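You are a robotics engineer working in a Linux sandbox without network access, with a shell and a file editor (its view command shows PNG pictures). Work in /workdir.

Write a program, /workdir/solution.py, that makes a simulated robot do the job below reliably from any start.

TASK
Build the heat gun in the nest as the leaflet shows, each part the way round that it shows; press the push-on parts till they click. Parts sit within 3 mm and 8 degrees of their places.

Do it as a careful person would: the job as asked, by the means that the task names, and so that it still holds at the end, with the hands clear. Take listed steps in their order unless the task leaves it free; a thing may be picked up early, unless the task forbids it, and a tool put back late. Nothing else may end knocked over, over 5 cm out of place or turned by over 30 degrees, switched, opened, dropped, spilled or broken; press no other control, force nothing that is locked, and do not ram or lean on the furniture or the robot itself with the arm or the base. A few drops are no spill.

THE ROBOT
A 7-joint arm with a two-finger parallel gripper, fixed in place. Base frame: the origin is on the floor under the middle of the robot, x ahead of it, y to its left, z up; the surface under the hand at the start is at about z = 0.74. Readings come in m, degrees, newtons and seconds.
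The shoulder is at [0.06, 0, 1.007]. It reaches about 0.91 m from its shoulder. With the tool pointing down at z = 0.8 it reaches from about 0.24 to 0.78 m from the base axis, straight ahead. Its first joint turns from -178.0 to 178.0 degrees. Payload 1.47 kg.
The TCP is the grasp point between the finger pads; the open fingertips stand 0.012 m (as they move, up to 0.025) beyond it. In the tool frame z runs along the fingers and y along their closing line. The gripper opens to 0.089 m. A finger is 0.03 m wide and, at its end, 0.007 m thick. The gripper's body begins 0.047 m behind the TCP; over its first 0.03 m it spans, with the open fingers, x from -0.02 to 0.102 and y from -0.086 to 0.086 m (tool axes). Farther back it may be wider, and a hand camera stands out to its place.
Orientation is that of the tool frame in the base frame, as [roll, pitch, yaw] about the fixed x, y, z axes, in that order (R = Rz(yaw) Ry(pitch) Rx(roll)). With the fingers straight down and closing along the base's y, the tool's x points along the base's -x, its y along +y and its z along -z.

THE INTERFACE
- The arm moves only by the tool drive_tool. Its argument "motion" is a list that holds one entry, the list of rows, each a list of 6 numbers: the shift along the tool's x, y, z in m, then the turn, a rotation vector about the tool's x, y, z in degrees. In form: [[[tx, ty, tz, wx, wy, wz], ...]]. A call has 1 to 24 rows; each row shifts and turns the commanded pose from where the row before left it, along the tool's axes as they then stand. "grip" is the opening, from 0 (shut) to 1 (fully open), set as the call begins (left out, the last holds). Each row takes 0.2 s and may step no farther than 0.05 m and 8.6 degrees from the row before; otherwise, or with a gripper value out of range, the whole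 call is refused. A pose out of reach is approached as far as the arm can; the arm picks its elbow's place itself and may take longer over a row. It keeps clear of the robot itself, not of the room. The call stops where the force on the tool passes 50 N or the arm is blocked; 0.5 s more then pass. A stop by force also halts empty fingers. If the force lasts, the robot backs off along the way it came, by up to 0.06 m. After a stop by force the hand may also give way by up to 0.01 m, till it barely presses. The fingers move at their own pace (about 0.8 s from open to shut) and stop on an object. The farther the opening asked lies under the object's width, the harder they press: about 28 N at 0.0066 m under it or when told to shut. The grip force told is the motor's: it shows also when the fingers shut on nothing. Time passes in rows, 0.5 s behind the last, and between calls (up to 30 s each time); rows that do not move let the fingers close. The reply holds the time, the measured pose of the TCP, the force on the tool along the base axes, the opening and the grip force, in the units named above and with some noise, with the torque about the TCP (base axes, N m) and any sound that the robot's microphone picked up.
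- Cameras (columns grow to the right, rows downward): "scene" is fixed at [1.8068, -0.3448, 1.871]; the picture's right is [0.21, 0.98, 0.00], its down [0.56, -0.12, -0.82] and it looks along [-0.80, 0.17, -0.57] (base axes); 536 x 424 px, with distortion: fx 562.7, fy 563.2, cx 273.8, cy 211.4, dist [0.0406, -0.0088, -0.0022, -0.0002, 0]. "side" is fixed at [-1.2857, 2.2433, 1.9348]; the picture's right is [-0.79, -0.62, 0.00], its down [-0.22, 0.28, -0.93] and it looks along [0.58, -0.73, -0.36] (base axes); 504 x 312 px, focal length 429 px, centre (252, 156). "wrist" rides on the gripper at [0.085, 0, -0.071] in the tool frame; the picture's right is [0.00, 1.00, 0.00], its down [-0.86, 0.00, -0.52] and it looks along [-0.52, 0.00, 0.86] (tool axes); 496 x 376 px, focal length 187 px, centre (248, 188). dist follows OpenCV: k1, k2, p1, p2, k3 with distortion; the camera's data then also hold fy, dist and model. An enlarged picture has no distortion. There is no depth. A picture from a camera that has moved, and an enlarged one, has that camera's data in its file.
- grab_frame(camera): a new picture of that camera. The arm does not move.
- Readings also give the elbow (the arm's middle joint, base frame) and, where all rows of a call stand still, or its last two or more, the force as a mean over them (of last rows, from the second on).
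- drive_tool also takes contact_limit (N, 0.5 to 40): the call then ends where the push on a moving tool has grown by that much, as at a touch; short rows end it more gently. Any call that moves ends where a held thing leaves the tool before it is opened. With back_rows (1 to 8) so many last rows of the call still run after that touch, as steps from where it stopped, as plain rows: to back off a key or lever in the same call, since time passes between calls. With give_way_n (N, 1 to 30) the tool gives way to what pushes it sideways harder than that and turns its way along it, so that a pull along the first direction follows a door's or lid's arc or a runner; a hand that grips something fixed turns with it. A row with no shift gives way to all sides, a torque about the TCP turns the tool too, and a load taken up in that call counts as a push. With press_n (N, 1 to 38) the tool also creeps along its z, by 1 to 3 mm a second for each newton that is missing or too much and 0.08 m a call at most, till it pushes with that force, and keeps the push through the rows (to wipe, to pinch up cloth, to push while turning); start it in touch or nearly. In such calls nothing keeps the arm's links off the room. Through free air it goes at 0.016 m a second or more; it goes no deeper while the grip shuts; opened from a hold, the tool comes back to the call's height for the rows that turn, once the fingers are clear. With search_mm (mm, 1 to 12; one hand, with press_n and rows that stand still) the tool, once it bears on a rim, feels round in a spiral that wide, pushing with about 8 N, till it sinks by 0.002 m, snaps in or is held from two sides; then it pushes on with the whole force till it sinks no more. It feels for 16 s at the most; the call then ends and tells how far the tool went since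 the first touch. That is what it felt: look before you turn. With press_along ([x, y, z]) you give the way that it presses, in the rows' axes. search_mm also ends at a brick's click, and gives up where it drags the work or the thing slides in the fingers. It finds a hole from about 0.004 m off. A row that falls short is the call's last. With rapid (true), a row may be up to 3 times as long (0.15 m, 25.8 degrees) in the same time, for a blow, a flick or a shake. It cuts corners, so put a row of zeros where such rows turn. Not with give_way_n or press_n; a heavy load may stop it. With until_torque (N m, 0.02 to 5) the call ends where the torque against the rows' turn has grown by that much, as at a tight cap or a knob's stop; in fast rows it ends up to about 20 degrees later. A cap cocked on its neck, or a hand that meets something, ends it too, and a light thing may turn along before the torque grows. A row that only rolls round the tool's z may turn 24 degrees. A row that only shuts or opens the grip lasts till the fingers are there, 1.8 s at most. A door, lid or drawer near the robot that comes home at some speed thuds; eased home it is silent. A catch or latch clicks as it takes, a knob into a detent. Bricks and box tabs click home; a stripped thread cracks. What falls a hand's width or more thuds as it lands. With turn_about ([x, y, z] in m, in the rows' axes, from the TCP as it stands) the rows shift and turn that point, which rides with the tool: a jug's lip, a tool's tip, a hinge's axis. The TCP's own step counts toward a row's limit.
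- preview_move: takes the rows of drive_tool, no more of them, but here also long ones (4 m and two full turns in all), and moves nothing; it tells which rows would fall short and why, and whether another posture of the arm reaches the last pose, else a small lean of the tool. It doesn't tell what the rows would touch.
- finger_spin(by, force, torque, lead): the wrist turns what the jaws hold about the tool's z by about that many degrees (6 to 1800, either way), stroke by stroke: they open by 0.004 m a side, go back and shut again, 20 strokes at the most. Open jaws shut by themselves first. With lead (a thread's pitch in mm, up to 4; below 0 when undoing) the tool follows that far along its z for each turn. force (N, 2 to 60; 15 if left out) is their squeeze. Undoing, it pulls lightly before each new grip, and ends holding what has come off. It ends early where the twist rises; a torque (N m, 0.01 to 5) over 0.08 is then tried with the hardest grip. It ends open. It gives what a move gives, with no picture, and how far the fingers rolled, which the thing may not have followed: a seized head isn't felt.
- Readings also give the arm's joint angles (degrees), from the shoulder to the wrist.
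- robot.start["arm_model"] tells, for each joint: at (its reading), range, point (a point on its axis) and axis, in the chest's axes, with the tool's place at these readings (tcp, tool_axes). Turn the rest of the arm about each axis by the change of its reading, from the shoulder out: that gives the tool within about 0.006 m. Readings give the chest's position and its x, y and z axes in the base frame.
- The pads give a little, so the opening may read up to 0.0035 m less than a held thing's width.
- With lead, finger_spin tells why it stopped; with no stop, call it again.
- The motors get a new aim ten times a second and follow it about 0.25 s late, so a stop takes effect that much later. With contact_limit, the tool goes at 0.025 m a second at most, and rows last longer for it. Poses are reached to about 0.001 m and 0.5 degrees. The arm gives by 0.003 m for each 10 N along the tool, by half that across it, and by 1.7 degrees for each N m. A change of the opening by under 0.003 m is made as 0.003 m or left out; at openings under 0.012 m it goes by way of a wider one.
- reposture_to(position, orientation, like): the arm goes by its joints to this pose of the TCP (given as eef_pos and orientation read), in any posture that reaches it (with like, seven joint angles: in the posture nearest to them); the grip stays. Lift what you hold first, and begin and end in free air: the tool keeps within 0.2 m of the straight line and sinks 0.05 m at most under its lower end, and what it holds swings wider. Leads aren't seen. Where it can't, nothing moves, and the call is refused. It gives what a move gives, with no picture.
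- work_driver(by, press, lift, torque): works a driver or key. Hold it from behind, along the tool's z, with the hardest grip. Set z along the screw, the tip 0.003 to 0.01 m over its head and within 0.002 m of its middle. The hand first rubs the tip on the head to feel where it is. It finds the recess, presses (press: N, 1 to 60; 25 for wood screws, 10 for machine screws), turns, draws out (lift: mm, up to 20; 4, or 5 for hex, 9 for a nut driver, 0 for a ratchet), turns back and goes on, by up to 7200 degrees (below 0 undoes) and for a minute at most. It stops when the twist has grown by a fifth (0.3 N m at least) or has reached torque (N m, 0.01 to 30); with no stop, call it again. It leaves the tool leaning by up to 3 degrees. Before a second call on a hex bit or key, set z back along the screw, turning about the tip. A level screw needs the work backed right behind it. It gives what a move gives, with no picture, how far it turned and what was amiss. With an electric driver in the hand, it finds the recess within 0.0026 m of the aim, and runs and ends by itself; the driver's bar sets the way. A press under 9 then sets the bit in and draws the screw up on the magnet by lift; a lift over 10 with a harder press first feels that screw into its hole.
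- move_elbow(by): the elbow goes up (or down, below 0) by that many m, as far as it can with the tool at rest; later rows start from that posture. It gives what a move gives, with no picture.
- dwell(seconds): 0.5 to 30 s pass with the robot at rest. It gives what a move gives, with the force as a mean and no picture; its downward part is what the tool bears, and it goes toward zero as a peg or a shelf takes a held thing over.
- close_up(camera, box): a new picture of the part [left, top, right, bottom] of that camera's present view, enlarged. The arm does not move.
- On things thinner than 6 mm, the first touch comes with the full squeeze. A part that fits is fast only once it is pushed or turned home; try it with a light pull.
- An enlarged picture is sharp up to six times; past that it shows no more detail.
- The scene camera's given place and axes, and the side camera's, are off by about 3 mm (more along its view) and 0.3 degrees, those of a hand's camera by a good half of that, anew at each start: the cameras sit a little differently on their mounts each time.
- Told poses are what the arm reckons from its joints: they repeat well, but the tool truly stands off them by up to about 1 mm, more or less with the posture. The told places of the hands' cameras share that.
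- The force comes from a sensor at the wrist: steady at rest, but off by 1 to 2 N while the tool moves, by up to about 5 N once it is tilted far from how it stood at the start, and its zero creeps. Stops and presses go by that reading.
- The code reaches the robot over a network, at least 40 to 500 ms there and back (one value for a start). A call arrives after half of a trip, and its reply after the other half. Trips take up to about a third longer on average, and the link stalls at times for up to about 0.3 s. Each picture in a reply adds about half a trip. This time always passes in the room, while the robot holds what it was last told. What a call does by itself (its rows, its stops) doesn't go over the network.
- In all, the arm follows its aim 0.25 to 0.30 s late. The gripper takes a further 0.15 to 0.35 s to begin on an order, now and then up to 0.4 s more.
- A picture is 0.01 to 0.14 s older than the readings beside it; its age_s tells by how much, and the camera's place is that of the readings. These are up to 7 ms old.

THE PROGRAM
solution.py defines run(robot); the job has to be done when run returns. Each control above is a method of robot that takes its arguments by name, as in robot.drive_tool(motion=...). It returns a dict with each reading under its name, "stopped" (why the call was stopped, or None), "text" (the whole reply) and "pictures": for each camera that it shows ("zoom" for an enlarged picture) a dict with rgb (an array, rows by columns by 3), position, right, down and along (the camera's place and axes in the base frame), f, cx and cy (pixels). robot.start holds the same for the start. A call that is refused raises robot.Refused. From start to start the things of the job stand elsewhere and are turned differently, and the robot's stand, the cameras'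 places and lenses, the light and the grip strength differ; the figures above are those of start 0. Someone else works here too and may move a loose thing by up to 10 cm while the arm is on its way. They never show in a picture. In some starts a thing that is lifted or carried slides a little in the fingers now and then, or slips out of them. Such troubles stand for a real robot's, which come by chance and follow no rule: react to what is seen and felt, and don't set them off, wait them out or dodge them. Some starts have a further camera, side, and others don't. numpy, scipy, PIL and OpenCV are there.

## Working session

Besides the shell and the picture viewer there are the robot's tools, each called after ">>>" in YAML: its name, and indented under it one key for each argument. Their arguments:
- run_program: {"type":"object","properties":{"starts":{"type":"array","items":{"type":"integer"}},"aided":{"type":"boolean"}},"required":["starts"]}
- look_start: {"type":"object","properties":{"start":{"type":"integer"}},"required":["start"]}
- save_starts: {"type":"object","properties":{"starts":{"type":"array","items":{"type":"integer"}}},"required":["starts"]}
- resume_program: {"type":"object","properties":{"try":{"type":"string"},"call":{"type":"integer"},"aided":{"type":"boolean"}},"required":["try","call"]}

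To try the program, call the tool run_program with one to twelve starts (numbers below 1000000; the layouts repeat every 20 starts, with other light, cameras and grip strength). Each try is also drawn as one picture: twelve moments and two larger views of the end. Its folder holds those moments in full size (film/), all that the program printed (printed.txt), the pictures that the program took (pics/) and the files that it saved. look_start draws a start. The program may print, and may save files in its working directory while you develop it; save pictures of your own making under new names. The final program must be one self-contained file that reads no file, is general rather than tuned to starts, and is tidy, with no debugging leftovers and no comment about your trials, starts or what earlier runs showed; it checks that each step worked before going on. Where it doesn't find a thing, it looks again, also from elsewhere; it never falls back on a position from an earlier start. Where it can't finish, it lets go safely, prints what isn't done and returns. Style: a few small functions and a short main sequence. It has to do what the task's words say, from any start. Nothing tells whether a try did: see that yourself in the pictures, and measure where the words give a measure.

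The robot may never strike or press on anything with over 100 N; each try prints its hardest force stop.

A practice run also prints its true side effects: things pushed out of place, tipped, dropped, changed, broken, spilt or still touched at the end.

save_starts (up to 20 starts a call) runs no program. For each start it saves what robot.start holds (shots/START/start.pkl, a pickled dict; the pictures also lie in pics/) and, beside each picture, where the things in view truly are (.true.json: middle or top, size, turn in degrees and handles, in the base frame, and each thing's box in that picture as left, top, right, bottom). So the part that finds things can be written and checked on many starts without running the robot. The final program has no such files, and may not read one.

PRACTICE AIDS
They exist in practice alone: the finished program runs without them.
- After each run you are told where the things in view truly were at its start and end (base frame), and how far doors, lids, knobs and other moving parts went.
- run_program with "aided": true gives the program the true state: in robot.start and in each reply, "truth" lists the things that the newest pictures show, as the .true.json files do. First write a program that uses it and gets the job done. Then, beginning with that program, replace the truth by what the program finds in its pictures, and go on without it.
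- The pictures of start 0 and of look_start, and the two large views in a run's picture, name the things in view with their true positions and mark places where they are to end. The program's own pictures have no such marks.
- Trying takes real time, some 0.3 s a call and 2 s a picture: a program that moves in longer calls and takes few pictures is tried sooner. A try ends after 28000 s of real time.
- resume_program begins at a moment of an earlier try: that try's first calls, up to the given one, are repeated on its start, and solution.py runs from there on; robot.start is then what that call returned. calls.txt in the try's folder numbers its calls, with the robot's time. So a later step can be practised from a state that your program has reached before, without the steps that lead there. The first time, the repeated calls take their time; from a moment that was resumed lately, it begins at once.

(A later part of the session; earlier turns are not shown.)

View /workdir/v/leaf1.png

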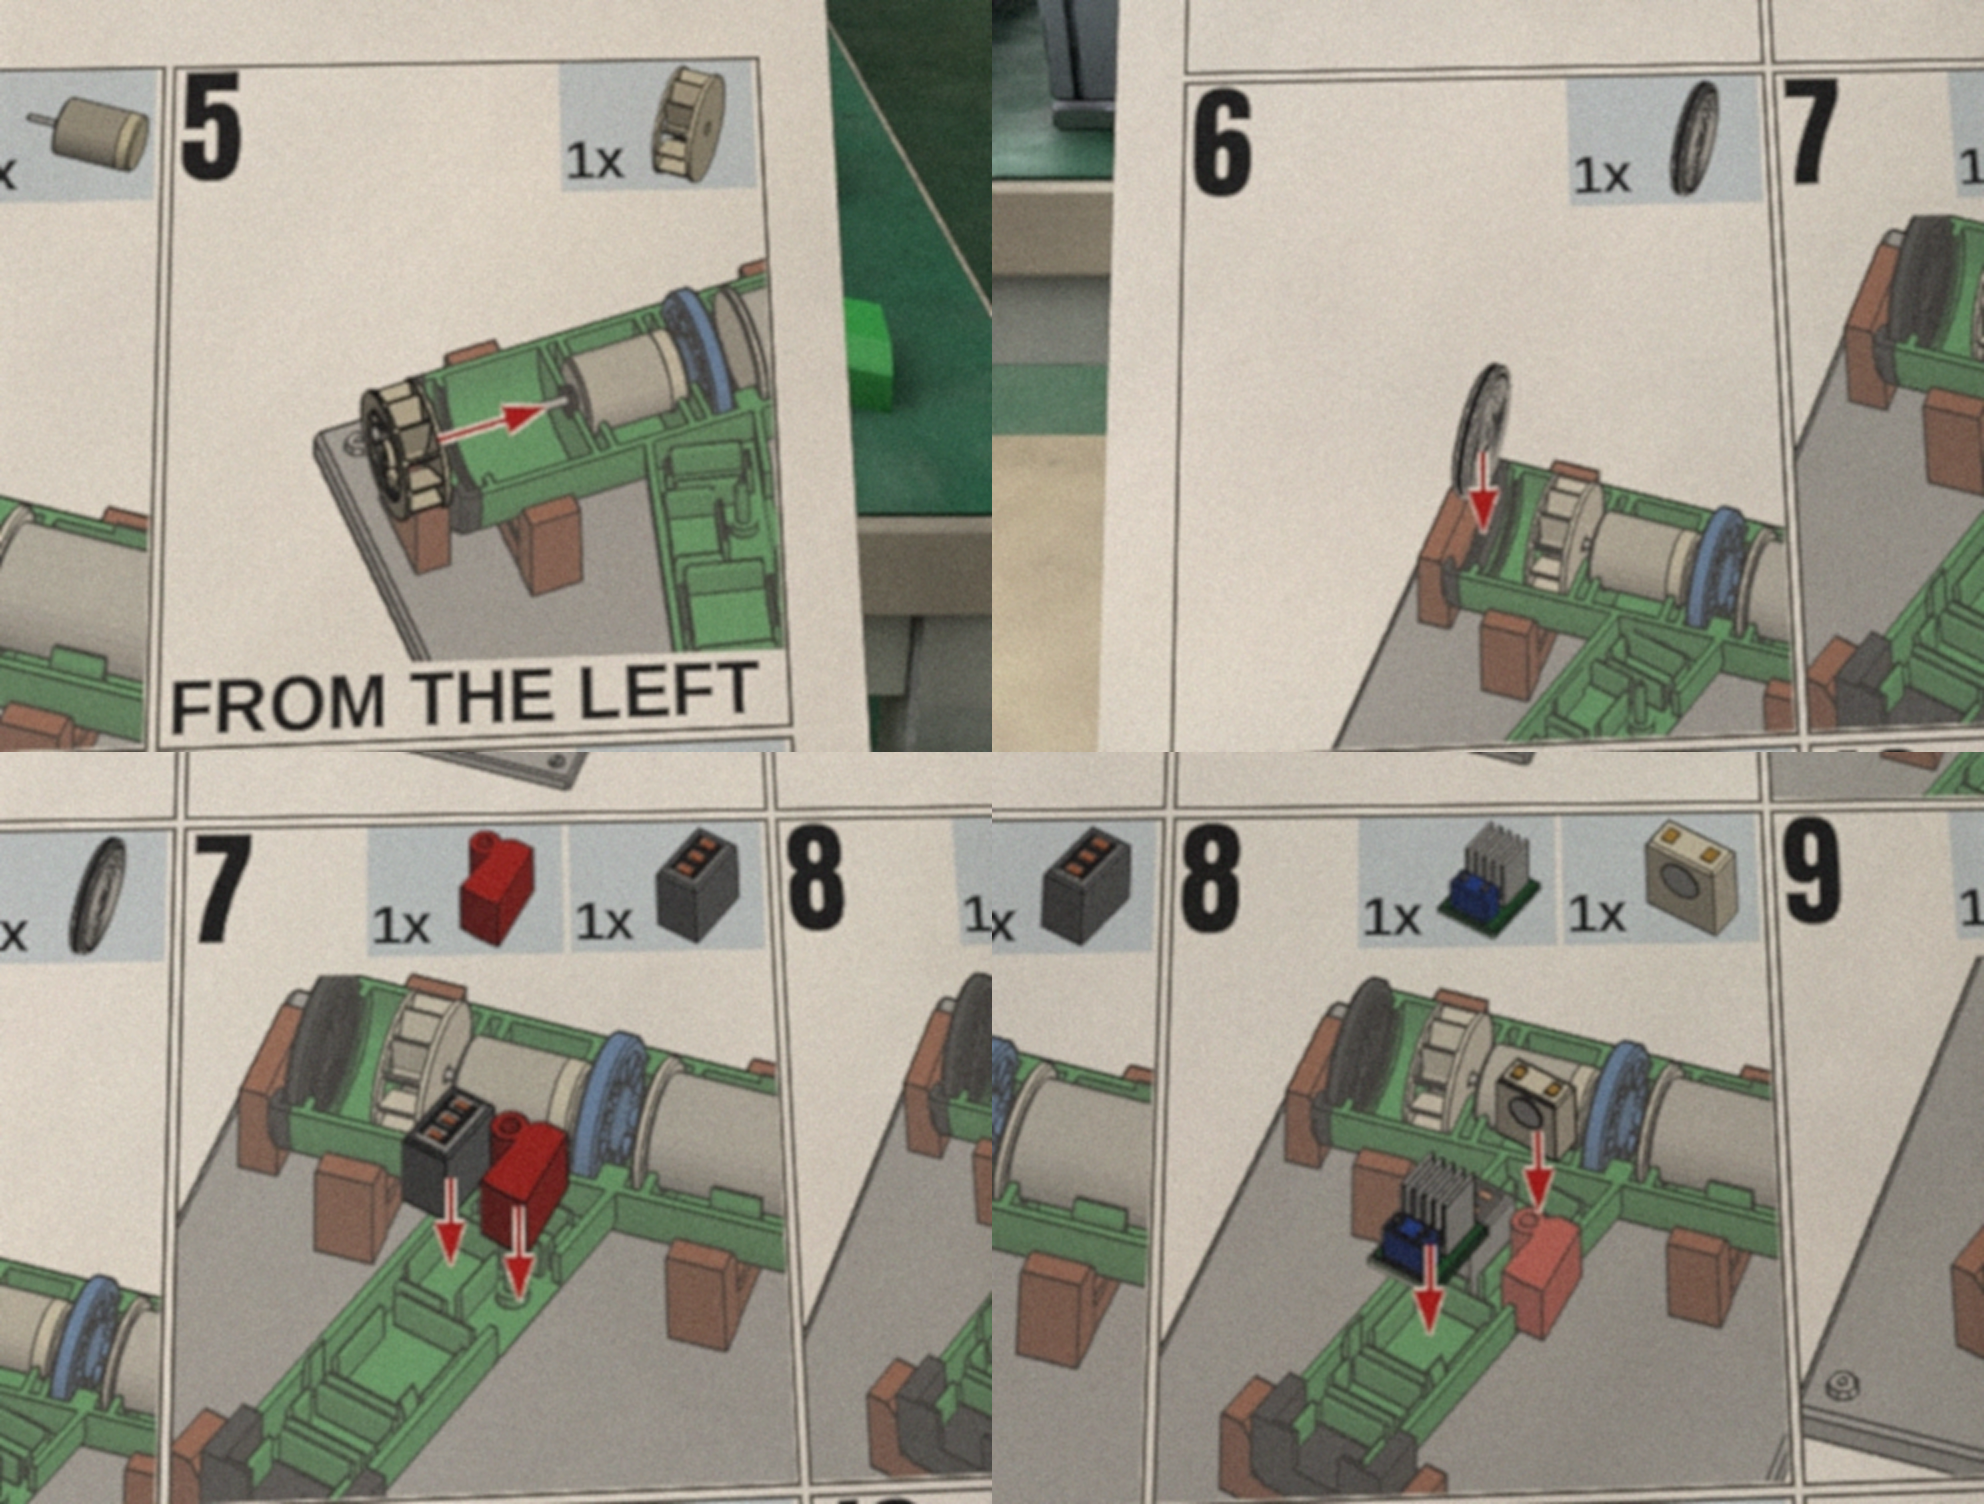

